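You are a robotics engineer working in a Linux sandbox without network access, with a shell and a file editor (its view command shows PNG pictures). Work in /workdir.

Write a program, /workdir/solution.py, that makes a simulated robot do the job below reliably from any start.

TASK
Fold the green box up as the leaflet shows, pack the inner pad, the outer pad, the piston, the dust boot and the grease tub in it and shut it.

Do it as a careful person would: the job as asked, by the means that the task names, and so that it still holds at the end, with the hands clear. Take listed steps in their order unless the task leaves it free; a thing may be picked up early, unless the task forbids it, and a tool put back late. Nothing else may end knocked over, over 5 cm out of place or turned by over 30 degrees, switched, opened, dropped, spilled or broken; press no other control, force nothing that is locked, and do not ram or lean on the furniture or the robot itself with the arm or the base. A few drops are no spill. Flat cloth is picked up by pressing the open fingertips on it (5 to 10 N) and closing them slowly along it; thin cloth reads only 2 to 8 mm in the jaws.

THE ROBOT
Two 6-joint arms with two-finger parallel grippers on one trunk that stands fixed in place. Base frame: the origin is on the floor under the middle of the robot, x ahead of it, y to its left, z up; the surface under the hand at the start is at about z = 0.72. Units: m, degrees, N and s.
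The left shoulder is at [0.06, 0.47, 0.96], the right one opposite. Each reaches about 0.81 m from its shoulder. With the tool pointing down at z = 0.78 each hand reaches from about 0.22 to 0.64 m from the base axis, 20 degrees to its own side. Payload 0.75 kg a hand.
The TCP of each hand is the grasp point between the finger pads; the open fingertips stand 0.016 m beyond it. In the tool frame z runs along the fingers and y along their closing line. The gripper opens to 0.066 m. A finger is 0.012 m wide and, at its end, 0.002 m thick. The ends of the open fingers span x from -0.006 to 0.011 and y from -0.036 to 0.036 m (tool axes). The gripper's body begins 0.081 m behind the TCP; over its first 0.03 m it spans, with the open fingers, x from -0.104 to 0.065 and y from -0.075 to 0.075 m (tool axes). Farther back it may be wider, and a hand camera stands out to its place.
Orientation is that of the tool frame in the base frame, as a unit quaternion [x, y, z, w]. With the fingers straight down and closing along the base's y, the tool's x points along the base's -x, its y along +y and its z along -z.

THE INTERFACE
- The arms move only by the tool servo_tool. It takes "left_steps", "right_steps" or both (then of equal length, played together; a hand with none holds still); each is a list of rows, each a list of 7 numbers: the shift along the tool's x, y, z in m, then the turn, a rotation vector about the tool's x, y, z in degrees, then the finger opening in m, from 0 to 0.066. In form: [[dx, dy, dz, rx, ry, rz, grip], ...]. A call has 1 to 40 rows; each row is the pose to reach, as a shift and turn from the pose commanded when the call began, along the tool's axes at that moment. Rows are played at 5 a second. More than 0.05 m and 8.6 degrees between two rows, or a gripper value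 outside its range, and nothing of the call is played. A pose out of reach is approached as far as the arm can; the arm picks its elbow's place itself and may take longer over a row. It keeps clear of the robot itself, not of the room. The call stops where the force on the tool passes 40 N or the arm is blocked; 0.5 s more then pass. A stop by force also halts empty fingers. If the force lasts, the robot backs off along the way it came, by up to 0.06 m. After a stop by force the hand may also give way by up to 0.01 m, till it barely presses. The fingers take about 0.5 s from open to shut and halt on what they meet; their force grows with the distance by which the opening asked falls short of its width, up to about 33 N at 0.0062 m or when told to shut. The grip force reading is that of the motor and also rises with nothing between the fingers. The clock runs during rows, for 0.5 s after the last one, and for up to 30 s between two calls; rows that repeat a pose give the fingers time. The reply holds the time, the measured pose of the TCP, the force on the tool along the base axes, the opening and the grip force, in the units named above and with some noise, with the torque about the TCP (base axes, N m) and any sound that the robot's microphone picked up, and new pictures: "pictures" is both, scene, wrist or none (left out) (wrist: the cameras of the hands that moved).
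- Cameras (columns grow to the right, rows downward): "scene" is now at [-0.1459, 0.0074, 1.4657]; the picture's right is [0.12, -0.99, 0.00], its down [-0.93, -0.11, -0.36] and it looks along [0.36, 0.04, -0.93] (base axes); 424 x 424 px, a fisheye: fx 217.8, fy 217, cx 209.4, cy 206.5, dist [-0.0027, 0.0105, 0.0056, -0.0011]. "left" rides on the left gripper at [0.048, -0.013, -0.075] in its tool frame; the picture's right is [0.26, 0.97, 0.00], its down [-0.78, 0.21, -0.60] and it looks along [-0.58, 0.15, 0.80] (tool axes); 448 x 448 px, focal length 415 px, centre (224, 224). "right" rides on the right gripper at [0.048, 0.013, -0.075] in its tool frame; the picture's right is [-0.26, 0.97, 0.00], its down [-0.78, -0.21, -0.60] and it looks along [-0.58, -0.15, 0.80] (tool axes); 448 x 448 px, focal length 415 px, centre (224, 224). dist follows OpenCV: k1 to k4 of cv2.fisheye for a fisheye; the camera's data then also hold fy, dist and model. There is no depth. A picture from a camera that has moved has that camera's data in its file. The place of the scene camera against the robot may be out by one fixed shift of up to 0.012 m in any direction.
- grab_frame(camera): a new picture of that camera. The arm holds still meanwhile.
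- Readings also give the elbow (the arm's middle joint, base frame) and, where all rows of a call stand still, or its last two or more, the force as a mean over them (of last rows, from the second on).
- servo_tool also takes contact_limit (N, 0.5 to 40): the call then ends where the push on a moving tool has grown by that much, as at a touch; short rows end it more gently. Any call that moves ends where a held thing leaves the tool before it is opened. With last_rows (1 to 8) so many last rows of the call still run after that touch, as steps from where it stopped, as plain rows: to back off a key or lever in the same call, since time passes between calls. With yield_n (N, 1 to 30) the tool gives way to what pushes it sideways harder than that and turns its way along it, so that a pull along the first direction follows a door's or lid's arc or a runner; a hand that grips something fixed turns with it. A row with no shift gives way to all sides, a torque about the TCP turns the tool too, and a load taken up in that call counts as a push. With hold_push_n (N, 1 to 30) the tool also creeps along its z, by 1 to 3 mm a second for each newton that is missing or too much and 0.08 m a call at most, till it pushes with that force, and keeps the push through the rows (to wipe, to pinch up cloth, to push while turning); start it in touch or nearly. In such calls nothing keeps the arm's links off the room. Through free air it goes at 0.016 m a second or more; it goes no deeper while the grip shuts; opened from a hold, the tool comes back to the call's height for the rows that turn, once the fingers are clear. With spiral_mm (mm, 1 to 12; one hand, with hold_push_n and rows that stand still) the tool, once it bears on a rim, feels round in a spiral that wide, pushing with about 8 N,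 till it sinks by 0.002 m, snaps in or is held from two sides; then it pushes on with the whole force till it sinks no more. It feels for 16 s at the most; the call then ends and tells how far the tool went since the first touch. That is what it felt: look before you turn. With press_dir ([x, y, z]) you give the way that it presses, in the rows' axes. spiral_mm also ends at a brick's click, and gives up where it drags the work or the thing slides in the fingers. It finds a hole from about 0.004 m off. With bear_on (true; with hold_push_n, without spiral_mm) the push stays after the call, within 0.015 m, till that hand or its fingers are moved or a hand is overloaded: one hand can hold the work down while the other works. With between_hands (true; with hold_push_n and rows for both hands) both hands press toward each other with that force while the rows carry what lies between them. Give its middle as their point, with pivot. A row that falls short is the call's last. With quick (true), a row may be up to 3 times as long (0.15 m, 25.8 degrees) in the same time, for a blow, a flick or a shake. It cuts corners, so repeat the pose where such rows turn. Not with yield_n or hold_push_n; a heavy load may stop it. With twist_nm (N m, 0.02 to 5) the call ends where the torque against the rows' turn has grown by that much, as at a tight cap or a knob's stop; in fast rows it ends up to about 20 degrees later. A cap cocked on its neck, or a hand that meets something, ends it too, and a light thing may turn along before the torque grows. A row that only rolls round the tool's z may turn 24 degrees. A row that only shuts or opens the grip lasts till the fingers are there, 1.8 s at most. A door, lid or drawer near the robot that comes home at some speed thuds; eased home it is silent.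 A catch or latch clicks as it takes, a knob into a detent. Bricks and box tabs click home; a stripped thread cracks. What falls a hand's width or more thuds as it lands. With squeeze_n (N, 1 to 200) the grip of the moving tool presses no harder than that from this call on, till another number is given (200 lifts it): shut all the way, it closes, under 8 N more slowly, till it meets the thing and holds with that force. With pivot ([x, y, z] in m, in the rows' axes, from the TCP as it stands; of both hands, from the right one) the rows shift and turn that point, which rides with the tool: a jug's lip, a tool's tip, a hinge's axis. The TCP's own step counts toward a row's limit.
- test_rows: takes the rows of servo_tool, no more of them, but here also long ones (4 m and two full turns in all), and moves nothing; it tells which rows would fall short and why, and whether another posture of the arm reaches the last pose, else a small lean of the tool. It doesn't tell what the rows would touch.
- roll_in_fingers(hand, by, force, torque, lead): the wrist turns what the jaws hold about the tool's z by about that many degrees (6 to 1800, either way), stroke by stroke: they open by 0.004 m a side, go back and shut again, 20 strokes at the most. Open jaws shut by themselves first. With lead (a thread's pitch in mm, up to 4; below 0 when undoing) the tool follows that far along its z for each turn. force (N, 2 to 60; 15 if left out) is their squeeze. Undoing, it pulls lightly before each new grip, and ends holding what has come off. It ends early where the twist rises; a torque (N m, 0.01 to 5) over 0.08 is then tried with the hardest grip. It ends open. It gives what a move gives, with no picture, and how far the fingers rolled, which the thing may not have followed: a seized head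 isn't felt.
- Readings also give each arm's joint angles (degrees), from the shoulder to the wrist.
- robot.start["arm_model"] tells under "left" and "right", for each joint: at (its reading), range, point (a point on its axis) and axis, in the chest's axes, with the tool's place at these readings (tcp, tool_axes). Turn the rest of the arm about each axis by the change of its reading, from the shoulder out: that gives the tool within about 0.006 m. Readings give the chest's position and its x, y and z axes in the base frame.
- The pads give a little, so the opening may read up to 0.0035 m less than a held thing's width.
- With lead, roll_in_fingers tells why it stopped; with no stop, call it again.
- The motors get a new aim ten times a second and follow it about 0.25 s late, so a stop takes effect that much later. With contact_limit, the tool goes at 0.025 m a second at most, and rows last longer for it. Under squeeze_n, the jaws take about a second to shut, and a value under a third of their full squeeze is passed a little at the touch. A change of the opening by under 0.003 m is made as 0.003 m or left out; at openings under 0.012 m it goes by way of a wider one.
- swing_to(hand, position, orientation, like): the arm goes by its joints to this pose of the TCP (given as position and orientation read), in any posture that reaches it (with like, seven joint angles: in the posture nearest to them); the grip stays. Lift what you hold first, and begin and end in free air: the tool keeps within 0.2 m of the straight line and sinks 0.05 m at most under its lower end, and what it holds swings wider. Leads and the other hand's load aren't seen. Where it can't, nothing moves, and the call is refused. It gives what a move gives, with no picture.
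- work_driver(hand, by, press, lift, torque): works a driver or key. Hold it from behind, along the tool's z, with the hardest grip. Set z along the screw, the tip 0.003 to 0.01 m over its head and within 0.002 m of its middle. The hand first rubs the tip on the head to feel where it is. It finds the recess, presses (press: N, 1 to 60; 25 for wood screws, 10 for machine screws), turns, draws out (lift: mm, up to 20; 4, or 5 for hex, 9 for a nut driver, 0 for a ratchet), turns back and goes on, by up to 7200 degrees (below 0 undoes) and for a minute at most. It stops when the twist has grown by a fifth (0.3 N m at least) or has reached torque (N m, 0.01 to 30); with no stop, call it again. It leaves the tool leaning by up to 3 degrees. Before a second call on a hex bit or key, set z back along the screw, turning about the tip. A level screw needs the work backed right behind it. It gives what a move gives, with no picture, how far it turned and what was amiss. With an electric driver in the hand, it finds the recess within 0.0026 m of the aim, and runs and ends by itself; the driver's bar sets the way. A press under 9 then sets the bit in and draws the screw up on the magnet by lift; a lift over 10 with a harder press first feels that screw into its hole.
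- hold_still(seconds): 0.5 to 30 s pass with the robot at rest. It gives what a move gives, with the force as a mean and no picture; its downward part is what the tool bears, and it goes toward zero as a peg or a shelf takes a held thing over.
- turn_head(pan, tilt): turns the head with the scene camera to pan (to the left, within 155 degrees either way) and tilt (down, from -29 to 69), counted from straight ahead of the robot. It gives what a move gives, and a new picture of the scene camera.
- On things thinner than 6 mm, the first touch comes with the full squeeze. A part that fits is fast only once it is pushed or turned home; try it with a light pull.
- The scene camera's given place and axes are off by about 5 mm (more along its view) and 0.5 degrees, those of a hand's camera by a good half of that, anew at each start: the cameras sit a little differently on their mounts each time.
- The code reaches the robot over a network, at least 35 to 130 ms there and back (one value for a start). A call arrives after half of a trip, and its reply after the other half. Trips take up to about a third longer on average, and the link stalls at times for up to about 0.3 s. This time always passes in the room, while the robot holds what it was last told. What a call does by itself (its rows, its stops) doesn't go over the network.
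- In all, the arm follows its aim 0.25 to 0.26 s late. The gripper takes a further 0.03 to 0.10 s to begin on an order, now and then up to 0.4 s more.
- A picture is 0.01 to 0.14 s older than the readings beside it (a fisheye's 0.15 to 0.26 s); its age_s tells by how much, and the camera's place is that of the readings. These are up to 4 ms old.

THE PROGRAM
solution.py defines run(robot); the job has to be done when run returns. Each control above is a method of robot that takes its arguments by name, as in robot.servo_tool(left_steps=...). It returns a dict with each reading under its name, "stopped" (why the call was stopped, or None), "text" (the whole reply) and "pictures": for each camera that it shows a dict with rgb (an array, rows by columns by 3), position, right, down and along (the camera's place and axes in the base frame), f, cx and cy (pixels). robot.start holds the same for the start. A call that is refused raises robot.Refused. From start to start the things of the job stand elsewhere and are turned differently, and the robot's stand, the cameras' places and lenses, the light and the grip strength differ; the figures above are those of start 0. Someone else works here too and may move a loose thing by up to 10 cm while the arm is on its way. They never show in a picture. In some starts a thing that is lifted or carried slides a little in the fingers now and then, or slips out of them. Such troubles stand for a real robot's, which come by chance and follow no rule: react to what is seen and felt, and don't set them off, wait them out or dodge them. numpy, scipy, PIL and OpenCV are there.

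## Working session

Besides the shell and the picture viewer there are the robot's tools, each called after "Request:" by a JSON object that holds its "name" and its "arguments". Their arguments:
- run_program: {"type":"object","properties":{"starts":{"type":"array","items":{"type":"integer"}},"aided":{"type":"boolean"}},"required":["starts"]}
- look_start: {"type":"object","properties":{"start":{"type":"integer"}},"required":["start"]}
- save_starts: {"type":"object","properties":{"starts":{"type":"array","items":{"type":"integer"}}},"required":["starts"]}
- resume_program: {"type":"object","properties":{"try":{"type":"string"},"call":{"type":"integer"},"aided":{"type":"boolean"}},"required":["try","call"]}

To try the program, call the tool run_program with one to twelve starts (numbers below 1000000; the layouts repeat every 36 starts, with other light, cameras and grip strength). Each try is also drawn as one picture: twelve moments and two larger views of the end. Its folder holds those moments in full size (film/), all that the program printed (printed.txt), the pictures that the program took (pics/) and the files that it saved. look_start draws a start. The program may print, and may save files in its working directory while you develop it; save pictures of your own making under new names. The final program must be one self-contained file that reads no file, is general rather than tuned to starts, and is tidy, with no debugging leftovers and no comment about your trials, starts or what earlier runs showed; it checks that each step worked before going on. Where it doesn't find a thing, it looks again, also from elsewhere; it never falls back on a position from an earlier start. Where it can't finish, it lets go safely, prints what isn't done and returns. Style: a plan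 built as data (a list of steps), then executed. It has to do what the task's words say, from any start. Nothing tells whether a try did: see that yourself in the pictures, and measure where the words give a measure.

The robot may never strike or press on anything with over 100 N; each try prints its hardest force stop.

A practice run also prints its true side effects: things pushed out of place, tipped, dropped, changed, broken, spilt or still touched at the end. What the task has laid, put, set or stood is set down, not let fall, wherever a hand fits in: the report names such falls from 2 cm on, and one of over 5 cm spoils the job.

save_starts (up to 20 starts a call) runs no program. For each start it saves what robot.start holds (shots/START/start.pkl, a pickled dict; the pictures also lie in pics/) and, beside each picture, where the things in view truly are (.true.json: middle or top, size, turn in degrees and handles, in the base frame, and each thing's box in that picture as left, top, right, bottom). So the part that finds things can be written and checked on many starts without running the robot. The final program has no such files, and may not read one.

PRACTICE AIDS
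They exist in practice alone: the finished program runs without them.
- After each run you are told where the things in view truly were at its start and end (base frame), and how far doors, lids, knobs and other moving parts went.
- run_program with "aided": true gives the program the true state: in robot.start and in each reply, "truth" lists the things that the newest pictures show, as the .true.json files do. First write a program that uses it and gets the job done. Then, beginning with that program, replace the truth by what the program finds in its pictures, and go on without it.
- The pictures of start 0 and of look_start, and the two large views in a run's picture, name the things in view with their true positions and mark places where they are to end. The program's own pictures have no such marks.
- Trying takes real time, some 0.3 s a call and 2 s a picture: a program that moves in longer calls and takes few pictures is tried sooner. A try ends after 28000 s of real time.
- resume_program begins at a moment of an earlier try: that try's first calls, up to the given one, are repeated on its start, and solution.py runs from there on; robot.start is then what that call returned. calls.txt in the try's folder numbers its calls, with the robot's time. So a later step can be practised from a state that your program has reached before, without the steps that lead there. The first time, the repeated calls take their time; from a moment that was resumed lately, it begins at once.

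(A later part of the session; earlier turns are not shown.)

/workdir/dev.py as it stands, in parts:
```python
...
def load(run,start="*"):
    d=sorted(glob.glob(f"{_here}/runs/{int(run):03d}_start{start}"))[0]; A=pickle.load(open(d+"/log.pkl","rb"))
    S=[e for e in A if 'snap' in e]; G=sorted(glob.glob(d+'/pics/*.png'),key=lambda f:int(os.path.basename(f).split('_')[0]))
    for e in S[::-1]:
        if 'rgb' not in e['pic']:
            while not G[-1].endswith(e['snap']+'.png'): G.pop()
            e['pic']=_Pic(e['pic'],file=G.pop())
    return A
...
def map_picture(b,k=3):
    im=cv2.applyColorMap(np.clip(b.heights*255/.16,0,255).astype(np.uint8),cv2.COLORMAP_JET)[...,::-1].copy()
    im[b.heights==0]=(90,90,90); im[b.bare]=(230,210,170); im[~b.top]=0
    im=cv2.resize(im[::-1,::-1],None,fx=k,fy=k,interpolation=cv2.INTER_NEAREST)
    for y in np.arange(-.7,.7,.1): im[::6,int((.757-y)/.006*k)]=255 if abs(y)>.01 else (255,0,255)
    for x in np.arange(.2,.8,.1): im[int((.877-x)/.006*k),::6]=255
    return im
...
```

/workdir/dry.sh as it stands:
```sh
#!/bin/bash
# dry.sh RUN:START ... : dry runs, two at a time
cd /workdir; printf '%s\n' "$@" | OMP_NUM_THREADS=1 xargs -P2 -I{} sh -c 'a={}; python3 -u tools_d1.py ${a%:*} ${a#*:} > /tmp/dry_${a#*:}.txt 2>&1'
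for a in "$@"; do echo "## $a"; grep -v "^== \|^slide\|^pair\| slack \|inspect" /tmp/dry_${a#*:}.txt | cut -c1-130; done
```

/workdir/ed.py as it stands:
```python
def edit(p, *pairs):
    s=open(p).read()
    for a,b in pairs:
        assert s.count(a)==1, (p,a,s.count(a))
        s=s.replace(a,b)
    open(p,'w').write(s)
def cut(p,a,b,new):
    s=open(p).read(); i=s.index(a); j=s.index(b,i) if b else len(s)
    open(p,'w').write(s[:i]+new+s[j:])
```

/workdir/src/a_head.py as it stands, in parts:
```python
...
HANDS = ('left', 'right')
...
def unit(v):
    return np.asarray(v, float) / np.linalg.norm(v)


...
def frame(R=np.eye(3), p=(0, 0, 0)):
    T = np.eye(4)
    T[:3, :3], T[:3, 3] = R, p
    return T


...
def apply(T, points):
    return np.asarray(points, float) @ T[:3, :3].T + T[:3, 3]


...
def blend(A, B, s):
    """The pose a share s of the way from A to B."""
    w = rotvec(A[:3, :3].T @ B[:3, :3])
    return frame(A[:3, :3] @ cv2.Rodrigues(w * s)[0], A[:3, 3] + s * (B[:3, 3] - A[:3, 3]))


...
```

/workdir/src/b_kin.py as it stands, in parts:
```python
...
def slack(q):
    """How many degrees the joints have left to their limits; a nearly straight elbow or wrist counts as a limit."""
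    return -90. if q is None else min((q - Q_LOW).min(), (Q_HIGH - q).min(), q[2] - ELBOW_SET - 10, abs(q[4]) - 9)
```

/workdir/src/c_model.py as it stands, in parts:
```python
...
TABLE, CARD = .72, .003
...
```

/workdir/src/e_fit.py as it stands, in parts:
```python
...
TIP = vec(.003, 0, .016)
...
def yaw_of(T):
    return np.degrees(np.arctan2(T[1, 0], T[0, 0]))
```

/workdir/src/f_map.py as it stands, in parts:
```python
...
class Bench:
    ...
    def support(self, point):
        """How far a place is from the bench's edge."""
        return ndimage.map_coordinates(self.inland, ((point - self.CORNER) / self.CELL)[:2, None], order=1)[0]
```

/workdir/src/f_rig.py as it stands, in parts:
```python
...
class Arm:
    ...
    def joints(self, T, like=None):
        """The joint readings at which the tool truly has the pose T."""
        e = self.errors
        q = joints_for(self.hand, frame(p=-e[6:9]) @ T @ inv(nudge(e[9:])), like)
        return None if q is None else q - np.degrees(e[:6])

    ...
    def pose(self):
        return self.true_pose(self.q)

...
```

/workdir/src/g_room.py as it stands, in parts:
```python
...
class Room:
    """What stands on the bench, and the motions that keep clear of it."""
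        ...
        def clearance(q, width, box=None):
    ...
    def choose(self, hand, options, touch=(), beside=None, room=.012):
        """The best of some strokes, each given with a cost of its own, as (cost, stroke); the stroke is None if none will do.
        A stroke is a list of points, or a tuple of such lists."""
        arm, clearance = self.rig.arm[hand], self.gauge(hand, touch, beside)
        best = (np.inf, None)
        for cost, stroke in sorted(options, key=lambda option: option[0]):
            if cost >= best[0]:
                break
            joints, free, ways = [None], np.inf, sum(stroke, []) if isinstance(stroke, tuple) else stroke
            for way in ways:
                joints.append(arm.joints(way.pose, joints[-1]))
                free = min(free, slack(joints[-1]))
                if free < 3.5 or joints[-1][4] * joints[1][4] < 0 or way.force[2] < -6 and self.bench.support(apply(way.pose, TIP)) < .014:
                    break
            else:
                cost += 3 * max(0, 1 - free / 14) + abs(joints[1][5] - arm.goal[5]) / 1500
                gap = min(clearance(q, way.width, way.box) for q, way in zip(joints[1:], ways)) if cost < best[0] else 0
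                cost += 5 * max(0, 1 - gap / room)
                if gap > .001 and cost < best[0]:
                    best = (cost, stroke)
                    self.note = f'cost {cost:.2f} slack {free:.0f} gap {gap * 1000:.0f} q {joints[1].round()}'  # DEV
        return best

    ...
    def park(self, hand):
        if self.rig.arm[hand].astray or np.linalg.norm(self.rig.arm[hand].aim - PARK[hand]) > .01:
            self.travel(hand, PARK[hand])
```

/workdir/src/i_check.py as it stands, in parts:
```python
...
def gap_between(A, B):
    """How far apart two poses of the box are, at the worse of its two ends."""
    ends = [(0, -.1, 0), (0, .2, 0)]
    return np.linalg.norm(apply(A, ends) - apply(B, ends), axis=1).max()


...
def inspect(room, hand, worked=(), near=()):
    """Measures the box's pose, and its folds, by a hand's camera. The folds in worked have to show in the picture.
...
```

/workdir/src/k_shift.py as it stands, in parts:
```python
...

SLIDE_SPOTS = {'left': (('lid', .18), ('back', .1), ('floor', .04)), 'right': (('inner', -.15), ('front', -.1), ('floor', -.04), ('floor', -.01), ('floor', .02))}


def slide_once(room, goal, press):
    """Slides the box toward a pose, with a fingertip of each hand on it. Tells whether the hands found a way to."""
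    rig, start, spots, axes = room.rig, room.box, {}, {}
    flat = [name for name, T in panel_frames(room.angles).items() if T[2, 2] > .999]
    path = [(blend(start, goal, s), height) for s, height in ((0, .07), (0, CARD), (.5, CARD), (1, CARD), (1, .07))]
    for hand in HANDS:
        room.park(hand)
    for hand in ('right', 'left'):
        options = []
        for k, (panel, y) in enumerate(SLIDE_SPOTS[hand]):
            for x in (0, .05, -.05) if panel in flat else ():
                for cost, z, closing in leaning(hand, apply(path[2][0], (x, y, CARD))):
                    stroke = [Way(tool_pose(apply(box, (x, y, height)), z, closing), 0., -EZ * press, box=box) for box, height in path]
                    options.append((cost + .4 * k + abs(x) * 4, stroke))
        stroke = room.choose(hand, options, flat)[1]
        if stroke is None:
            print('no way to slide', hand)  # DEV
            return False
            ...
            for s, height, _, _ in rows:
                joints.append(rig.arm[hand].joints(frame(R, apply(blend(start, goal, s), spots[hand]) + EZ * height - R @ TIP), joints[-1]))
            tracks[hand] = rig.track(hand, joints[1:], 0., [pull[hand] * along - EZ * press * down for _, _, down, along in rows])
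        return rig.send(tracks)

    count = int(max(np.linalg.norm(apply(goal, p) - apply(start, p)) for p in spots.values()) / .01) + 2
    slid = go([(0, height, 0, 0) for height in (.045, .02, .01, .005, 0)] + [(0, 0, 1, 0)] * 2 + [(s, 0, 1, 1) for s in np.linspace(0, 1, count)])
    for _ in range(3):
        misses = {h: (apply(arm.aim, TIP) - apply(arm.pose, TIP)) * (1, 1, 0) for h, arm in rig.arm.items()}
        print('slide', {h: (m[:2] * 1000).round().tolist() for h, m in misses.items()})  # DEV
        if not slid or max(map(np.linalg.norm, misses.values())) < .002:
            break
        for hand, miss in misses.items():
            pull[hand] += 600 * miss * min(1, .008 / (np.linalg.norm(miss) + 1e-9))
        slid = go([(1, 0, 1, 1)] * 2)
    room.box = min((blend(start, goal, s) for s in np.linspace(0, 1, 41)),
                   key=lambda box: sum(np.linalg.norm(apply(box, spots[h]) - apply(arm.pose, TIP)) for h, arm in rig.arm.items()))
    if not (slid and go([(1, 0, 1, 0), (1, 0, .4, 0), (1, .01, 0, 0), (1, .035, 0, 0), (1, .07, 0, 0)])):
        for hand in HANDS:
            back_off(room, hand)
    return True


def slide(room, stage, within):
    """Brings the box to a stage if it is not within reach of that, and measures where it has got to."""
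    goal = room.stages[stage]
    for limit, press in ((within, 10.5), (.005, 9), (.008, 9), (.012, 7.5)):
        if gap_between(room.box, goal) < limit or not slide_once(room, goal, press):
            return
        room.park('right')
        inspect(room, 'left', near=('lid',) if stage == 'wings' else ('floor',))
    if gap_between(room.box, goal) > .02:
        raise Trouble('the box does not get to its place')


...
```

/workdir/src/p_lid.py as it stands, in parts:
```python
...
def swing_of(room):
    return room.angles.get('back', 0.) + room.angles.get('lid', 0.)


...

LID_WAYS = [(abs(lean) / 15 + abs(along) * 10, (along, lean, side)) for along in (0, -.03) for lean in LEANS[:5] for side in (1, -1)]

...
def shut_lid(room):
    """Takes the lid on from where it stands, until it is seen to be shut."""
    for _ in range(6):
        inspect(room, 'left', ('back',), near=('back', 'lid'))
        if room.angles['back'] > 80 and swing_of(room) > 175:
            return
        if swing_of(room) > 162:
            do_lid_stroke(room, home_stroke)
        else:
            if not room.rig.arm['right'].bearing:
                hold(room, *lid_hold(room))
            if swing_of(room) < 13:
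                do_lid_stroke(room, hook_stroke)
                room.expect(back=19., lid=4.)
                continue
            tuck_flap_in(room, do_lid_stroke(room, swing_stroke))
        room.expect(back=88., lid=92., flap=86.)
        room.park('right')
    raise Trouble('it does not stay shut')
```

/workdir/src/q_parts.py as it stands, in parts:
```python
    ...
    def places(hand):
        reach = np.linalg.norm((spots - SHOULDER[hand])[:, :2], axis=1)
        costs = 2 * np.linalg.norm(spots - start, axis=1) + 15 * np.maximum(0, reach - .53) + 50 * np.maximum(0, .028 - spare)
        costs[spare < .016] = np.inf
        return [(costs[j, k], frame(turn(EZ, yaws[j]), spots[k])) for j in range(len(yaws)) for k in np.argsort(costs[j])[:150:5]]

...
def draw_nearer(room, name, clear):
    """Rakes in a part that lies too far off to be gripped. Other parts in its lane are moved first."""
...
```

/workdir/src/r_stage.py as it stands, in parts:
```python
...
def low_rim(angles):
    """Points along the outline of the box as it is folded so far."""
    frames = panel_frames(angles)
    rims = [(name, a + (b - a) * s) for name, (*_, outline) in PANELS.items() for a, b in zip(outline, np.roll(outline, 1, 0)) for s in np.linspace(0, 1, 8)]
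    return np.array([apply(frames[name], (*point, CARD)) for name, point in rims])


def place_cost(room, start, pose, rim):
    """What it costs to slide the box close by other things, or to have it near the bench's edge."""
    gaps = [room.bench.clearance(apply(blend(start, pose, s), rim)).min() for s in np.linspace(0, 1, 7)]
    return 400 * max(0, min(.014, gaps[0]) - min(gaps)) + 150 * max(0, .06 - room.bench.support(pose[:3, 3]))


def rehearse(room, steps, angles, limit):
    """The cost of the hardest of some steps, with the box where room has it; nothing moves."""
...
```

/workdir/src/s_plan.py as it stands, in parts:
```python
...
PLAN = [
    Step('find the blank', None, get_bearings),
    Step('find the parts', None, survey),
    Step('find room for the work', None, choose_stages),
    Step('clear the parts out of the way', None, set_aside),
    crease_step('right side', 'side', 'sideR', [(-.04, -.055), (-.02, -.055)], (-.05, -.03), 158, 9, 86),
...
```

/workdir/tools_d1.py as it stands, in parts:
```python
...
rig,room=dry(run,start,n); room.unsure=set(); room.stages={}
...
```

```bash
cd /workdir; cat src/h_survey.py; sed -n 1,60p src/c_model.py
```

```text
# ---------------------------------------------------------------- looking round

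# Camera places for the calibration, in the blank's axes: the eye, the point looked at, and the wrist's roll.
CALIBRATION = {'left': (((-.06, .16, .27), (0, .1, 0), -70), ((0, .1, .3), (0, 0, 0), 0), ((-.05, .12, .28), (0, .05, 0), 80)),
               'right': (((-.02, -.2, .26), (0, -.03, 0), -60), ((-.14, -.2, .22), (0, -.03, 0), 0), ((-.1, -.16, .27), (0, 0, 0), 70))}
# Views of the bench, in the robot's axes: the hand, the eye, and the place looked at.
OVERVIEW = (('right', (.4, -.1, 1.1), (.33, -.1)), ('right', (.36, -.2, 1.1), (.53, -.1)), ('right', (.42, -.32, 1.1), (.36, -.38)),
            ('right', (.42, -.58, 1.), (.44, -.22)), ('left', (.4, .2, 1.1), (.55, .08)), ('left', (.38, .08, 1.), (.4, -.3)))
FURTHER_VIEWS = [('left' if y > .02 else 'right', (min(x, .4), y + (.1 if y > .02 else -.1), 1.08), (x, y))
                 for y in (-.15, .05, -.35, .25, .45, -.55) for x in (.28, .45, .62)]
SURE = .68


def camera_poses(hand, eye, target, step=30):
    """Tool poses that put a hand's camera at a place, looking at a point."""
    z = unit(np.asarray(target) - eye)
    for roll in range(0, 360, step):
        y = turn(z, roll) @ unit(np.cross(z, (.3, .5, .81)))
        yield frame(np.array([np.cross(y, z), y, z]).T, eye) @ inv(CAMERA[hand])


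def look_from(room, hand, options):
    """A picture from the best of some poses, each given with a cost; None if the hand gets to none of them."""
    stroke = room.choose(hand, [(cost, [Way(pose, WIDE)]) for cost, pose in options], None, room=.025)[1]
    if stroke is None:
        return None
    try:
        room.travel(hand, stroke[0].pose, WIDE)
    except Trouble:
        return None
    return room.rig.look(hand)


def look_at(room, hand, eye, target, roll=0):
    """A picture of a point from about a place, with the wrist rolled about so far."""
    arm, options = room.rig.arm[hand], []
    if room.rig.arm[OTHER[hand]].aim[1, 3] * SIDE[hand] > -.3:
        room.park(OTHER[hand])
    for back in (0, .2, .4):
        for pose in camera_poses(hand, eye + back * (SHOULDER[hand] + (.25, 0, .15) - eye), target, 12):
            q = arm.joints(pose)
            if slack(q) > 4 and q[4] > 12:
                options.append((5 * back + abs(q[5] - roll) / 60 + abs(q[3]) / 120, pose))
    return look_from(room, hand, options)


def blank_from_head(rig):
    """A picture by the head in which the flat blank shows well, and the blank's pose in it."""
    for pan, tilt in ((10, 58), (35, 55), (-20, 55)):
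        rig.take(rig.robot.turn_head(pan=pan, tilt=tilt))
        scene = View(rig.reply['pictures']['scene'])
        pose, match = find_box(scene)
        if match > .4:
            return scene, Fit(scene, pose, box_spread=(.02, 5), camera_spread=(1e-4, .01)).pose
    raise Trouble('the blank is not in sight')


def get_bearings(room):
    """Finds the blank, and calibrates both arms on it. Does that again if the blank was moved meanwhile."""
    rig = room.rig
    for hand in HANDS:
        rig.swing(hand, PARK[hand])
    scene, pose = blank_from_head(rig)
    for _ in range(3):
        room.box, room.bench, views = pose, Bench([scene], blank_solids(pose)), []
        for hand in HANDS:
            views += [look_at(room, hand, apply(pose, eye), apply(pose, target), roll) for eye, target, roll in CALIBRATION[hand]]
            room.park(hand)
        before, (scene, pose) = pose, blank_from_head(rig)
        if np.abs(apply(inv(before) @ pose, PANELS['lid'][1]) - PANELS['lid'][1]).max() < .004:
            room.box, used = calibrate(rig, list(filter(None, views)), scene, pose)
            if min(used.values()) > 1:
                room.views = [scene, *filter(None, views)]
                return
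            scene, pose = blank_from_head(rig)
    raise Trouble('the arms could not be calibrated on the blank')


def survey(room):
    """Finds the parts, and maps the rest of the bench."""
    views, found = room.views, {name: (None, 0.) for name in PARTS}
    for k, (hand, eye, target) in enumerate([*OVERVIEW, *FURTHER_VIEWS]):
        if k >= len(OVERVIEW) and min(score for _, score in found.values()) > SURE:
            break
        view = look_at(room, hand, vec(*eye), vec(*target, TABLE))
        if view:
            views.append(view)
            for name, part in PARTS.items():
                found[name] = max(found[name], part.find(view, target, .26), key=lambda pair: pair[1])
    print('parts', {n: (p is not None and p[:2, 3].round(3).tolist(), round(float(s), 2)) for n, (p, s) in found.items()}, len(views))  # DEV
    missing = [name for name, (_, score) in found.items() if score < SURE]
    if missing:
        raise Trouble('not in sight: ' + ', '.join(missing))
    room.parts = {name: pose for name, (pose, _) in found.items()}
    room.bench = Bench(views, blank_solids(room.box) + [PARTS[name].solid(pose) for name, pose in room.parts.items()])
    for hand in HANDS:
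        room.park(hand)
# ---------------------------------------------------------------- the box's geometry
# Box axes: origin under the middle of the floor, X along the front wall, Y toward the lid, Z up.

TABLE, CARD = .72, .003


def _both(half):
    return half + [(-x, y) for x, y in half[::-1]]


def _panels():
    """name: (parent, hinge point, hinge axis, outline), all in the flat blank, from millimetres."""
    table = {
        'floor': (None, (0, 0), EX, _both([(101.5, -76.5), (101.5, 76.5)])),
        'front': ('floor', (0, -76.5), -EX, _both([(101.5, -124.7), (101.5, -76.5)])),
        'top': ('front', (0, -124.7), -EX, _both([(98.5, -131.5), (98.5, -124.7)])),
        'inner': ('top', (0, -131.5), -EX, _both([(38.5, -176.3), (40, -179.3), (71.5, -179.3), (73.5, -176.3), (94.7, -176.3), (98.7, -131.5)])),
        'back': ('floor', (0, 76.5), EX, _both([(101.5, 76.5), (101.5, 124.7)])),
        'lid': ('back', (0, 124.7), EX, _both([(97.5, 124.7), (97.5, 267.8)])),
        'flap': ('lid', (0, 267.8), EX, _both([(91.8, 267.8), (81, 307.2)])),
    }
    for s, tag in ((-1, 'L'), (1, 'R')):
        def put(name, parent, point, axis, outline):
            table[name + tag] = (parent, (s * point[0], point[1]), axis, [(s * x, y) for x, y in outline][::s])
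        put('side', 'floor', (101.5, 0), -s * EY, [(101.5, -73.3), (149.2, -73.3), (149.2, 73.3), (101.5, 73.3)])
        put('fear', 'side' + tag, (126, -73.3), -EX, [(104.3, -132.4), (137, -132.4), (147.2, -113), (147.2, -73.3), (104.3, -73.3)])
        put('bear', 'side' + tag, (126, 73.3), EX, [(104.3, 73.3), (147.2, 73.3), (147.2, 108), (137, 128.3), (104.3, 128.3)])
        put('wing', 'lid', (97.2, 196), -s * EY, [(97.2, 130.5), (103, 131.8), (110, 135.1), (117, 142), (125, 152.9), (137, 173.3), (137, 246), (97.2, 260.1)])
    return {name: (parent, vec(*point, 1.5) / 1000, axis, np.array(outline, float) / 1000)
            for name, (parent, point, axis, outline) in table.items()}


PANELS = _panels()
FOLDS = [name for name in PANELS if name != 'floor']
SIDES, EARS, FRONT = ('sideR', 'sideL'), ('bearL', 'fearL', 'bearR', 'fearR'), ('front', 'top', 'inner')
SLOTS = [np.array([(s * x, y) for x, y in ((37.6, -71.8), (74, -71.8), (74, -67.4), (37.6, -67.4))][::s]) / 1000 for s in (-1, 1)]


def panel_frames(angles):
    """Where each panel's flat coordinates go in box axes, at these fold angles (degrees)."""
    F = {'floor': np.eye(4)}
    for name in FOLDS:
        parent, point, axis, _ = PANELS[name]
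        a = angles.get(name, 0.)
        F[name] = F[parent] @ hinge(axis, point, a) if a else F[parent]
    return F
```

```bash
cd /workdir; cat dev.py | cut -c1-220; cat exp/devkit.py | cut -c1-200; cat exp/full.py
```

```text
import glob,os,sys,pickle,json
_here=os.path.dirname(os.path.abspath(__file__))
for _f in sorted(glob.glob(_here+'/src/[a-y]_*.py')): exec(compile(open(_f).read(),_f,'exec'))
np.set_printoptions(precision=3,suppress=True,linewidth=170)
exec(open(_here+'/exp/devkit.py').read())
class _Pic(dict):
    def __missing__(s,k):
        if k!='rgb': raise KeyError(k)
        return cv2.imread(s['file'])[...,::-1].copy()
def load(run,start="*"):
    d=sorted(glob.glob(f"{_here}/runs/{int(run):03d}_start{start}"))[0]; A=pickle.load(open(d+"/log.pkl","rb"))
    S=[e for e in A if 'snap' in e]; G=sorted(glob.glob(d+'/pics/*.png'),key=lambda f:int(os.path.basename(f).split('_')[0]))
    for e in S[::-1]:
        if 'rgb' not in e['pic']:
            while not G[-1].endswith(e['snap']+'.png'): G.pop()
            e['pic']=_Pic(e['pic'],file=G.pop())
    return A
def sheet(ims,cols,path='v/a.png',scale=1.):
    ims=[cv2.resize(i,None,fx=scale,fy=scale,interpolation=cv2.INTER_CUBIC if scale>1 else cv2.INTER_AREA) for i in ims]
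    H=max(i.shape[0] for i in ims); W=max(i.shape[1] for i in ims); rows=-(-len(ims)//cols)
    g=np.zeros((H*rows,W*cols,3),np.uint8)
    for k,i in enumerate(ims): g[k//cols*H:k//cols*H+i.shape[0],k%cols*W:k%cols*W+i.shape[1]]=i
    cv2.imwrite(path,g[...,::-1])
def gam(i,g=.6): return (255*(i/255.)**g).astype(np.uint8)
def draw(view,C,B,angles={},scale=1):
    im=cv2.resize(gam(np.clip(view.rgb,0,255),.75),None,fx=scale,fy=scale,interpolation=cv2.INTER_CUBIC)
    panel,P,uv,n=visible_rim(view,inv(C)@B,panel_frames(angles))
    for (u,v) in (uv+.5)*scale-.5: cv2.circle(im,(int(round(u)),int(round(v))),1,(255,0,255),-1)
    return im
def view_of(e):
    v=View(e['pic'],e['pose']); v.hidden=np.unpackbits(e['hidden'])[:v.light.size].reshape(v.light.shape).astype(np.float32); v.hand=e['snap']; v.q=e['q']; return v
def arm_of(e,h):
    a=Arm(h); vars(a).update(e['arms'][h]); return a
def box_of(e):
    s=pickle.loads(e['state']); return s['box'] if isinstance(s,dict) else s
def tips(run,h,lo=0,hi=999):
    for e in load(run):
        if 'reply' in e and lo<=e['n']<=hi and e['state'] and box_of(e) is not None:
            a=arm_of(e,h); B=box_of(e); T=inv(B)@a.pose
            print(e['n'],*[(apply(T,TIP+EY*s*a.width/2)*1000).round(1) for s in (-1,1)],'z',T[:3,2].round(2),'F',(B[:3,:3].T@a.force).round(),'g',e['reply'][h+'_grasp_force'],'w',round(a.width*1000,1),'ask',round(a.grip*
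def dry(run,start,n=9999):
    A=load(run,start); e=[e for e in A if 'reply' in e and e['n']<=n][-1]
    rig=Rig.__new__(Rig); rig.arm={h:arm_of(e,h) for h in HANDS}; rig.log=[]; rig.carrying=False; rig.clicks=e.get('clicks',0); rig.reply=e['reply']; rig.rows=0; rig.trace=[]; rig.scene_error=e['scene_error']
    def send(tracks,**o):
        rig.rows+=max(map(len,tracks.values()))+3
        for h,t in tracks.items():
            a=rig.arm[h]; a.command,a.grip=t[-1]; a.q=a.goal; a.width=a.grip
        return True
    rig.send=send; rig.look=lambda c:None; rig.wait=lambda s:setattr(rig,"rows",rig.rows+5*s); room=Room(rig); vars(room).update(pickle.loads(e['state'])); room.bench=unpack_bench(A[-1]['bench'])
    return rig,room
def sync(*a): pass
_base={}
def fresh(box,angles,src=(65,0),parts=False):
    if src not in _base: _base[src]=dry(*src)
    rig,room=_base[src]; room.box=frame(turn(EZ,box[2]),(box[0],box[1],TABLE)); room.angles=dict(angles)
    if not parts: room.parts={}
    for h,a in rig.arm.items(): a.q=a.goal=a.joints(PARK[h]); a.command=PARK[h]; a.grip=a.width=0.
    return rig,room
def trial(box,angles,f,src=(65,0)):
    import io,contextlib,re
    rig,room=fresh(box,angles,src); o=io.StringIO()
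    with contextlib.redirect_stdout(o):
        try: r=f(room)
        except Trouble as e: r=np.inf
    if r is None: r=sum(map(float,re.findall(r'cost (\S+)',o.getvalue())))
    return '  -  ' if r>99 else '%5.1f'%r
def table(title,angles,fs,xs=(.36,.38,.40,.42),ys=(-.02,.02,.06,.1,.14,.18),yaw=0,src=(65,0)):
    print(title,'yaw',yaw,'| y',ys)
    for x in xs: print('%.2f'%x,' | '.join(''.join(trial((x,y,yaw),angles,f,src) for y in ys) for f in fs),flush=True)
def map_picture(b,k=3):
    im=cv2.applyColorMap(np.clip(b.heights*255/.16,0,255).astype(np.uint8),cv2.COLORMAP_JET)[...,::-1].copy()
    im[b.heights==0]=(90,90,90); im[b.bare]=(230,210,170); im[~b.top]=0
    im=cv2.resize(im[::-1,::-1],None,fx=k,fy=k,interpolation=cv2.INTER_NEAREST)
    for y in np.arange(-.7,.7,.1): im[::6,int((.757-y)/.006*k)]=255 if abs(y)>.01 else (255,0,255)
    for x in np.arange(.2,.8,.1): im[int((.877-x)/.006*k),::6]=255
    return im
def why(room,hand,stroke,touch):
    arm,other=room.rig.arm[hand],room.rig.arm[OTHER[hand]]; js=[None]
    for w in stroke: js.append(arm.joints(w.pose,js[-1]))
    js=js[1:]; s=[slack(q) for q in js]; k=int(np.argmin(s)); out='slack %.0f@%d %s'%(s[k],k,None if js[k] is None else js[k].round())
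    others=arm_balls(other,other.q,other.width); G={}
    for k,(q,w) in enumerate(zip(js,stroke)):
        if q is None: continue
        b=arm_balls(arm,q,w.width)
        g=dict(deck=distances(b,[DECK])-RADII,things=room.bench.clearance(b)-RADII,other=(np.linalg.norm(b[:,None]-others,axis=2)-RADII).min(1)-.004-RADII,
               body=(distances(b,[BENCH]+room.panels())-RADII)[~ON_FINGER],fing=(distances(b,room.panels(touch))-RADII)[ON_FINGER])
        for n,v in g.items(): G[n]=min(G.get(n,(9,0)),(v.min(),k))
    return out+' '+' '.join('%s %.0f@%d'%(n,v*1000,k) for n,(v,k) in G.items() if v<.012)
def shot(s):
    d=pickle.load(open(f'{_here}/shots/{s}/start.pkl','rb')); T={}
    for f in glob.glob(f'{_here}/shots/{s}/pics/*.true.json'):
        T.update({t['name']:t for t in json.load(open(f))['things']})
    V={}
    for c,p in d['pictures'].items():
        v=V[c]=View(p); v.hand=c
        if c!='scene': v.hidden=finger_mask(v,CAMERA[c],WIDE,14)
    return V,T
def snaps(run,s='*'):
    L=load(run,s); E=[e for e in L if 'snap' in e]; last=[e for e in L if 'reply' in e][-1]; T={}; V=[]
    for e in E:
        v=view_of(e); v.truth={t['name']:t for t in e['truth'] or []}; T.update(v.truth)
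        if e['snap']!='scene':
            a=arm_of(last,e['snap']); v.pose=a.true_pose(e['q'])@a.mount
        V.append(v)
    return V,T
def rectify(v,c,half,z,cell=.001,yaw=0):
    g=np.arange(-half,half,cell); x,y=np.meshgrid(g,g); R=turn(EZ,yaw)
    P=np.stack([x,y,0*x],-1)@R.T+(c[0],c[1],z)
    return np.clip(sample(v.rgb,v.project(P)),0,255).astype(np.uint8)
import pickle, base64, zlib
class Counted:
    def __init__(s, robot, n=0): s.r, s.n, s.start, s.Refused = robot, n, robot.start, robot.Refused
    def __getattr__(s, k):
        f = getattr(s.r, k)
        def g(*a, **kw):
            s.n += 1
            return f(*a, **kw)
        return g
SHORT = {'left side': 'sideL', 'right side': 'sideR', 'front wall': 'front', 'wall top': 'top', 'inner wall': 'inner', 'back wall': 'back', 'lid': 'lid', 'lid flap': 'flap',
         'left front ear': 'fearL', 'right front ear': 'fearR', 'left back ear': 'bearL', 'right back ear': 'bearR', 'left lid wing': 'wingL', 'right lid wing': 'wingR'}
def truth_of(truth):
    A, B = {}, None
    for t in truth or []:
        if 'now' in t and t['name'][10:] in SHORT: A[SHORT[t['name'][10:]]] = t['now']
        if t['name'] == 'green box': B = t
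    return A, B
SHOWN = {}
def say(rig, tag, hand=None, box=None):
    A, B = truth_of(rig.reply.get('truth'))
    s = f'{rig.robot.n} {tag:10s}'
    if hand:
        a = rig.arm[hand]; tip = apply(inv(box) @ a.pose, TIP) * 1000; aim = apply(inv(box) @ a.aim, TIP) * 1000
        s += ' tip %.0f %.0f %.1f miss %.1f %.1f %.1f' % (*tip, *(tip - aim)) + ' F %.0f %.0f %.0f' % tuple(box[:3, :3].T @ a.force) + ' w %.1f g %.0f' % (a.width * 1000, rig.reply[hand + '_grasp_forc
    s += " | " + " ".join(f"{k} {v:.1f}" for k, v in sorted(A.items()) if abs(v - SHOWN.get(k, 0)) > .45); SHOWN.update({k: v for k, v in A.items() if abs(v - SHOWN.get(k, 0)) > .45})
    if B: s += ' | %.0f %.0f %.0f y%.0f t%.0f' % (*np.array(B['centre']) * 1000, B['yaw'], B['tilt'])
    for k in rig.reply:
        if 'sound' in k or 'hear' in k or k != 'text' and 'click' in str(rig.reply[k])[:200]: s += f' {k}={rig.reply[k]}'
    print(s)
def dump_state(rig):
    room = getattr(rig, 'room', None)
    if room is None: return None
    return pickle.dumps({k: v for k, v in vars(room).items() if k not in ('rig', 'bench', 'views', 'note', 'work_area')})
def pack_bench(b): return dict(top=b.top, bare=b.bare, heights=np.round(b.heights / b.CELL).astype(np.uint8))
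def unpack_bench(d):
    b = Bench.__new__(Bench); b.top, b.bare, b.heights = d['top'], d['bare'], d['heights'] * Bench.CELL
    b.places = b.CORNER + b.CELL * np.moveaxis(np.indices((*b.SHAPE[:2], 1)), 0, -1)[:, :, 0]
    b.field = (ndimage.distance_transform_edt(np.arange(b.SHAPE[2]) >= d['heights'][..., None]) - .5) * b.CELL
    b.spare = ndimage.distance_transform_edt(b.bare & (b.places[..., 0] > .2)) * b.CELL
    b.inland = ndimage.distance_transform_edt(b.top) * b.CELL
    return b
def lab(robot):
    if RESUME is None:
        rig = Rig(Counted(robot)); return rig, Room(rig)
    ds = [pickle.loads(zlib.decompress(base64.b64decode(r))) for r in RESUME]
    d = min(ds, key=lambda d: abs(d['time'] - robot.start['time']) + 100 * sum(np.abs(d['arms'][h]['read'][:3, 3] - robot.start[h + '_position']).sum() for h in HANDS))
    rig = Rig(Counted(robot, d['n'])); room = Room(rig)
    for h, a in rig.arm.items(): vars(a).update(d['arms'][h])
    rig.scene_error = d['scene_error']; rig.clicks = d['clicks']; vars(room).update(d['state']); room.bench = unpack_bench(d['bench'])
    return rig, room
def save(rig):
    if getattr(rig.room, 'bench', None): rig.log.append(dict(bench=pack_bench(rig.room.bench)))
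    pickle.dump(rig.log, open('log.pkl', 'wb'))
def sync(rig, room, tag='', hand=None): say(rig, tag, hand, room.box)
def truth_pose(truth, angles):
    A, B = truth_of(truth); F = panel_frames({**angles, **A}); a, b = [], []
    for t in truth or []:
        n = 'floor' if t['name'] == 'green box' else SHORT.get(t['name'][10:]) if 'now' in t else None
        if n and n[:4] != 'wing':
            o = PANELS[n][3]; a.append(apply(F[n], (*(o.min(0) + o.max(0)) / 2, CARD / 2))[:2]); b.append(t['centre'][:2])
    if len(a) < 3: return None
    a, b = np.array(a), np.array(b); u, v = a - a.mean(0), b - b.mean(0)
    R = turn(EZ, np.degrees(np.arctan2((u[:, 0] * v[:, 1] - u[:, 1] * v[:, 0]).sum(), (u * v).sum())))
    return frame(R, (*(b.mean(0) - R[:2, :2] @ a.mean(0)), TABLE))
def note_fit(room, fit, shown):
    truth = room.rig.log[-1].get('truth'); A = truth_of(truth)[0]
    d = inv(room.box) @ fit.pose; T = truth_pose(truth, fit.angles); e = None if T is None else inv(T) @ fit.pose
    print(room.rig.robot.n, ' fit %d %.2f' % (fit.count, fit.share), 'moved %.0f %.0f %.1f' % (*d[:2, 3] * 1000, yaw_of(d)), '' if e is None else 'err %.0f %.0f %.1f' % (*e[:2, 3] * 1000, yaw_of(e)),
          ' '.join('%s %.0f(%.0f)%s' % (n, fit.angles[n], A.get(n, -99), '' if n in shown else '?') for n in FOLDS if n in room.unsure), '|',
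          ' '.join('%s %.0f(%.0f)' % (n, a, A[n]) for n, a in fit.angles.items() if n in A and n not in room.unsure and abs(a - A[n]) > 3.5))
def run(robot):
    import contextlib, traceback
    with open('out.txt', 'w', buffering=1) as out, contextlib.redirect_stdout(out):
        rig, room = lab(robot)
        try:
            if carry_out(room, getattr(room, 'step', 0)) < len(PLAN): print('GAVE UP')
            hands_clear(room); rig.look('scene'); rig.wait(.5); sync(rig, room, 'END')
        except Exception as e:
            traceback.print_exc(file=out)
        save(rig)
    print('step', room.step)
```

```bash
cd /workdir; cp -r src old/src_ctx15; python3 - <<'P'
from ed import *
edit('src/k_shift.py',
("""SLIDE_SPOTS = {'left': (('lid', .18), ('back', .1), ('floor', .04)), 'right': (('inner', -.15), ('front', -.1), ('floor', -.04), ('floor', -.01), ('floor', .02))}


def slide_once(room, goal, press):
    \"\"\"Slides the box toward a pose, with a fingertip of each hand on it. Tells whether the hands found a way to.\"\"\"
""","""SLIDE_SPOTS = {'right': (('inner', -.15), ('front', -.1), ('floor', -.04), ('floor', -.01), ('floor', .02)),
               'left': (('lid', .18), ('back', .1), ('floor', .04))}


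def slide_once(room, goal, press, places=SLIDE_SPOTS):
    \"\"\"Slides the box toward a pose, with a fingertip of each hand that has places on it. Tells whether the hands found a way to.\"\"\"
"""),
("""    for hand in ('right', 'left'):
        options = []
        for k, (panel, y) in enumerate(SLIDE_SPOTS[hand]):""","""    for hand in places:
        options = []
        for k, (panel, y) in enumerate(places[hand]):"""),
("""        misses = {h: (apply(arm.aim, TIP) - apply(arm.pose, TIP)) * (1, 1, 0) for h, arm in rig.arm.items()}""",
"""        misses = {h: (apply(rig.arm[h].aim, TIP) - apply(rig.arm[h].pose, TIP)) * (1, 1, 0) for h in spots}"""),
("""key=lambda box: sum(np.linalg.norm(apply(box, spots[h]) - apply(arm.pose, TIP)) for h, arm in rig.arm.items()))""",
"""key=lambda box: sum(np.linalg.norm(apply(box, spot) - apply(rig.arm[h].pose, TIP)) for h, spot in spots.items()))"""),
("""def slide(room, stage, within):
""","""def draw_nearer(room, goal, press):
    \"\"\"Draws a box that only one hand reaches a short way toward a pose, by its middle. Tells whether a hand found a way to.\"\"\"
    way = goal[:3, 3] - room.box[:3, 3]
    return np.linalg.norm(way) > .04 and any(slide_once(room, frame(p=unit(way) * .035) @ room.box, press, {hand: (('floor', .04),)}) for hand in HANDS)


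def slide(room, stage, within):
"""),
("""        if gap_between(room.box, goal) < limit or not slide_once(room, goal, press):""",
"""        if gap_between(room.box, goal) < limit or not (slide_once(room, goal, press) or draw_nearer(room, goal, press)):"""))
edit('src/g_room.py',
("""            joints, free, ways = [None], np.inf, sum(stroke, []) if isinstance(stroke, tuple) else stroke
            for way in ways:
                joints.append(arm.joints(way.pose, joints[-1]))
                free = min(free, slack(joints[-1]))
                if free < 3.5 or joints[-1][4] * joints[1][4] < 0 or way.force[2] < -6 and self.bench.support(apply(way.pose, TIP)) < .014:
                    break
            else:
                cost += 3 * max(0, 1 - free / 14) + abs(joints[1][5] - arm.goal[5]) / 1500
""","""            joints, free, ways = [None], np.inf, sum(stroke, []) if isinstance(stroke, tuple) else stroke
            inland = min((self.bench.support(apply(way.pose, TIP)) for way in ways if way.force[2] < -6), default=1.)
            for way in ways:
                joints.append(arm.joints(way.pose, joints[-1]))
                free = min(free, slack(joints[-1]))
                if free < 3.5 or joints[-1][4] * joints[1][4] < 0 or inland < .006:
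                    break
            else:
                cost += 3 * max(0, 1 - free / 14) + abs(joints[1][5] - arm.goal[5]) / 1500 + 5 * max(0, 1 - inland / .03)
"""))
edit('src/r_stage.py',
("""    gaps = [room.bench.clearance(apply(blend(start, pose, s), rim)).min() for s in np.linspace(0, 1, 7)]
    return 400 * max(0, min(.014, gaps[0]) - min(gaps)) + 150 * max(0, .06 - room.bench.support(pose[:3, 3]))""",
"""    gaps = np.array([room.bench.clearance(apply(blend(start, pose, s), rim)) for s in np.linspace(0, 1, 7)])
    nearer = np.minimum(gaps[0], .014) - gaps.min(0)
    return 400 * max(0, nearer.max()) + 150 * max(0, .06 - room.bench.support(pose[:3, 3]))"""))
edit('src/p_lid.py',
("""        inspect(room, 'left', ('back',), near=('back', 'lid'))
        if room.angles['back'] > 80""","""        if swing_of(room) > 162:
            room.park('left')
            inspect(room, 'right', ('back',), near=('front',))
            room.park('right')
        else:
            inspect(room, 'left', ('back',), near=('back', 'lid'))
        if room.angles['back'] > 80"""),
("for along in (0, -.03) for lean","for along in (0, -.03, .03) for lean"))
P
./dry.sh 74:69 74:38 74:57 74:43
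```

```text
## 74:69
stage side [0.36 0.11] cost 4.5
stage ears [0.417 0.06 ] cost 4.5
stage front [0.32 0.06] cost 4.5
stage wings [ 0.397 -0.095] cost 4.7
stage lid [ 0.34 -0.01] cost 4.5
piston right cost 0.48 z [ 0.  0. -1.] [ 0.313 -0.143] -> [ 0.532 -0.236] -30
inner pad right cost 0.80 z [ 0.  0. -1.] [ 0.28  -0.059] -> [ 0.544 -0.32 ] -135
grease tub right cost 1.61 z [ 0.17 -0.04 -0.98] [ 0.413 -0.03 ] -> [ 0.58  -0.392] -30
dust boot right cost 2.09 z [ 0.15  0.09 -0.98] [ 0.487 -0.059] -> [ 0.544 -0.548] 90
no way to slide right
Traceback (most recent call last):
  File "/workdir/tools_d1.py", line 29, in <module>
    t=time.time(); print(carry_out(room,2), rig.rows//5, time.time()-t)
                         ~~~~~~~~~^^^^^^^^
  File "/workdir/src/s_plan.py", line 80, in carry_out
    slide(room, step.stage, step.within / (2 if failures[number] > 1 else 1))
    ~~~~~^^^^^^^^^^^^^^^^^^^^^^^^^^^^^^^^^^^^^^^^^^^^^^^^^^^^^^^^^^^^^^^^^^^^
  File "/workdir/src/k_shift.py", line 77, in slide
    if gap_between(room.box, goal) < limit or not (slide_once(room, goal, press) or draw_nearer(room, goal, press)):
                                                                                    ~~~~~~~~~~~^^^^^^^^^^^^^^^^^^^
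  File "/workdir/src/q_parts.py", line 215, in draw_nearer
    hand, stroke, lane, blocking = choose_rake(room, name)
                                   ~~~~~~~~~~~^^^^^^^^^^^^
  File "/workdir/src/q_parts.py", line 191, in choose_rake
    part, start, best = PARTS[name], room.parts[name], (np.inf, None)
                        ~~~~~^^^^^^
TypeError: unhashable type: 'numpy.ndarray'
## 74:38
stage side [0.36 0.11] cost 4.5
stage ears [0.417 0.06 ] cost 4.5
stage front [0.32 0.06] cost 4.5
stage wings [ 0.397 -0.067] cost 7.3
stage lid [0.354 0.004] cost 4.9
dust boot right cost 0.85 z [ 0.  0. -1.] [ 0.519 -0.148] -> [ 0.532 -0.2  ] -150
inner pad right cost 4.25 z [ 0.1   0.14 -0.98] [ 0.485 -0.07 ] -> [ 0.616 -0.284] -45
grease tub left cost 3.67 z [ 0.5  -0.29 -0.82] [0.541 0.03 ] -> [0.412 0.508] 60
inner pad right cost 2.87 z [ 0.07  0.07 -0.99] [ 0.616 -0.284] -> [ 0.311 -0.014] 180
outer pad left cost 12.76 z [ 0.51 -0.27 -0.82] [0.615 0.07 ] -> [0.314 0.044] 0
outer pad left cost 4.76 z [ 0.58 -0.31 -0.75] [0.615 0.07 ] -> [0.448 0.364] 180
outer pad left cost 5.54 z [ 0.17 -0.   -0.98] [0.448 0.364] -> [0.322 0.044] 0
piston right cost 2.94 z [ 0.5   0.29 -0.82] [ 0.597 -0.08 ] -> [0.423 0.012] -15
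dust boot right cost 2.96 z [ 0.  0. -1.] [ 0.532 -0.2  ] -> [ 0.395 -0.026] 90
grease tub left cost 4.86 z [ 0.17 -0.3  -0.94] [0.412 0.508] -> [0.388 0.042] 135
22 715.0 121.0431456565857
## 74:57
stage side [0.388 0.138] cost 9.0
stage ears [0.417 0.06 ] cost 4.5
stage front [0.32 0.06] cost 4.5
stage wings [ 0.397 -0.095] cost 4.5
stage lid [ 0.34 -0.01] cost 4.5
inner pad right cost 0.56 z [ 0.  0. -1.] [ 0.437 -0.102] -> [ 0.556 -0.284] -45
piston right cost 0.98 z [ 0.  0. -1.] [ 0.343 -0.025] -> [ 0.484 -0.224] -30
outer pad right cost 5.18 z [ 0.32  0.48 -0.82] [0.475 0.029] -> [ 0.628 -0.368] -45
inner pad right cost 1.87 z [ 0.  0. -1.] [ 0.556 -0.284] -> [ 0.297 -0.024] 0
outer pad right cost 7.81 z [ 0.12 -0.12 -0.98] [ 0.628 -0.368] -> [0.308 0.034] 180
outer pad right cost 1.52 z [ 0.12 -0.12 -0.98] [ 0.628 -0.368] -> [ 0.568 -0.296] -45
outer pad right cost 7.39 z [ 0.12 -0.12 -0.98] [ 0.568 -0.296] -> [0.308 0.034] 180
piston right cost 0.83 z [-0.15 -0.09 -0.98] [ 0.484 -0.224] -> [ 0.409 -0.002] 135
dust boot left cost 5.12 z [ 0.47 -0.   -0.88] [0.628 0.192] -> [ 0.369 -0.028] -15
dust boot left cost 2.23 z [ 0.45 -0.12 -0.88] [0.628 0.192] -> [0.532 0.232] 60
dust boot left cost 4.31 z [ 0.17  0.3  -0.94] [0.532 0.232] -> [ 0.369 -0.028] -15
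grease tub left cost 9.87 z [ 0.47 -0.35 -0.81] [0.656 0.108] -> [0.374 0.024] 15
grease tub left cost 5.09 z [ 0.46 -0.46 -0.75] [0.656 0.108] -> [0.52  0.208] 60
grease tub left cost 4.43 z [ 0.    0.17 -0.98] [0.52  0.208] -> [0.374 0.028] -15
22 706.0 109.7221531867981
## 74:43
stage side [0.36 0.11] cost 4.6
stage ears [0.417 0.06 ] cost 4.5
stage front [0.32 0.06] cost 4.5
stage wings [ 0.397 -0.095] cost 4.5
stage lid [ 0.34 -0.01] cost 4.5
inner pad right cost 1.98 z [-0.34  0.05 -0.94] [ 0.238 -0.129] -> [ 0.484 -0.26 ] 105
outer pad right cost 0.62 z [ 0.  0. -1.] [ 0.349 -0.137] -> [ 0.496 -0.368] 45
dust boot right cost 2.27 z [ 0.33  0.09 -0.94] [ 0.543 -0.094] -> [ 0.544 -0.428] -60
grease tub left cost 3.06 z [ 0.23 -0.41 -0.88] [0.501 0.01 ] -> [0.544 0.412] 0
inner pad right cost 1.88 z [-0. -0. -1.] [ 0.484 -0.26 ] -> [ 0.297 -0.024] 0
outer pad right cost 7.28 z [-0.12 -0.12 -0.98] [ 0.496 -0.368] -> [0.308 0.034] 0
piston right cost 0.89 z [ 0.12 -0.12 -0.98] [ 0.533 -0.193] -> [ 0.409 -0.002] 60
dust boot right cost 4.32 z [ 0.3  -0.17 -0.94] [ 0.544 -0.428] -> [ 0.369 -0.028] -45
grease tub left cost 5.40 z [ 0.33  0.33 -0.88] [0.544 0.412] -> [0.374 0.028] -45
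22 685.0 73.86132049560547
```

```bash
cd /workdir; sed -i 's/def draw_nearer(room, goal, press)/def drag_box(room, goal, press)/; s/or draw_nearer(room, goal, press)/or drag_box(room, goal, press)/' src/k_shift.py
cat > /tmp/s57.py <<'P'
import sys; sys.path.insert(0,'/workdir'); from dev import *
run,start=74,57
n=min(e['n'] for e in load(run,start) if 'reply' in e and e['state'] and pickle.loads(e['state']).get('step',2)>=2 and len(pickle.loads(e['state'])['parts'])==5)
rig,room=dry(run,start,n)
print(room.box[:2,3],yaw_of(room.box))
rim=low_rim({}); steps=[s for s in PLAN if s.stage=='side']
trial=Room(rig); trial.bench=room.bench
im=map_picture(room.bench,4)
def px(p): return int((.757-p[1])/.006*4),int((.877-p[0])/.006*4)
for pose,c in ((room.box,(0,255,0)),(frame(p=(.388,.138,TABLE)),(255,0,255)),(frame(p=(.36,.11,TABLE)),(0,255,255))):
    for p in apply(pose,rim): cv2.circle(im,px(p),1,c,-1)
cv2.imwrite('v/a.png',im[...,::-1])
for x in range(-2,5):
    row=''
    for y in range(-2,6):
        pose=frame(p=(.36+x*.014,.11+y*.014,TABLE)); trial.box=pose
        g=room.bench.clearance(apply(pose,rim)).min()
        row+=' %4.1f/%4.1f/%3.0f'%(place_cost(room,room.box,pose,rim),min(99,rehearse(trial,steps,{},99)) if x<3 and y<4 else 0,g*1000)
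    print('%.3f'%(.36+x*.014),row,flush=True)
P
python3 /tmp/s57.py & ./dry.sh 74:69 | head -30; wait
```

```text
[0.321 0.207] 55.210026311946066
0.332   6.8/ 0.1/ 80  6.8/ 0.1/ 70  6.8/ 0.1/ 60  5.9/ 0.1/ 50  5.4/ 0.1/ 42  5.8/ 0.1/ 35  5.8/ 0.0/ 25  4.6/ 0.0/ 15
0.346   6.8/ 0.1/ 70  6.8/ 0.1/ 61  6.8/ 0.1/ 50  5.9/ 0.1/ 40  5.0/ 0.1/ 30  4.1/ 0.1/ 23  3.9/ 0.0/ 15  6.8/ 0.0/  6
0.360   6.8/ 0.5/ 61  6.7/ 0.1/ 51  6.1/ 0.1/ 41  5.4/ 0.1/ 30  4.6/ 0.1/ 20  3.8/ 0.3/ 11  3.6/ 0.0/  5  6.8/ 0.0/ -3
0.374   6.8/ 1.2/ 50  6.7/ 0.7/ 41  5.8/ 0.2/ 31  4.8/ 0.1/ 23  4.1/ 0.2/ 11  5.0/ 0.4/  1  6.8/ 0.0/ -3  6.8/ 0.0/ -3
0.388   6.2/ 2.2/ 38  6.2/ 1.6/ 30  5.3/ 0.9/ 22  4.5/ 0.4/ 11  3.7/ 0.4/  5  6.8/ 0.6/ -3  6.8/ 0.0/ -3  6.8/ 0.0/ -3
0.402   5.3/ 0.0/ 26  5.2/ 0.0/ 20  4.7/ 0.0/ 11  4.1/ 0.0/  4  6.8/ 0.0/ -3  6.8/ 0.0/ -3  6.8/ 0.0/ -3  6.8/ 0.0/ -3
0.416   4.4/ 0.0/ 16  4.3/ 0.0/  9  5.0/ 0.0/  1  6.8/ 0.0/ -3  6.8/ 0.0/ -3  6.8/ 0.0/ -3  6.8/ 0.0/ -3  6.8/ 0.0/ -3
## 74:69
stage side [0.36 0.11] cost 4.5
stage ears [0.417 0.06 ] cost 4.5
stage front [0.32 0.06] cost 4.5
stage wings [ 0.397 -0.095] cost 4.7
stage lid [ 0.34 -0.01] cost 4.5
piston right cost 0.48 z [ 0.  0. -1.] [ 0.313 -0.143] -> [ 0.532 -0.236] -30
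inner pad right cost 0.80 z [ 0.  0. -1.] [ 0.28  -0.059] -> [ 0.544 -0.32 ] -135
grease tub right cost 1.61 z [ 0.17 -0.04 -0.98] [ 0.413 -0.03 ] -> [ 0.58  -0.392] -30
dust boot right cost 2.09 z [ 0.15  0.09 -0.98] [ 0.487 -0.059] -> [ 0.544 -0.548] 90
no way to slide right
inner pad right cost 1.84 z [ 0.  0. -1.] [ 0.544 -0.32 ] -> [ 0.297 -0.024] 180
outer pad right cost 4.46 z [ 0.57  0.05 -0.82] [ 0.62  -0.118] -> [ 0.532 -0.164] -15
outer pad right cost 7.33 z [ 0.17 -0.04 -0.98] [ 0.532 -0.164] -> [0.308 0.034] 180
piston right cost 0.84 z [-0.   -0.17 -0.98] [ 0.532 -0.236] -> [ 0.409 -0.002] 75
dust boot right cost 2.53 z [ 0. -0. -1.] [ 0.544 -0.548] -> [ 0.381 -0.04 ] 105
grease tub right cost 4.92 z [ 0.3   0.17 -0.94] [ 0.58  -0.392] -> [0.374 0.028] -45
22 697.0 76.82792949676514
```

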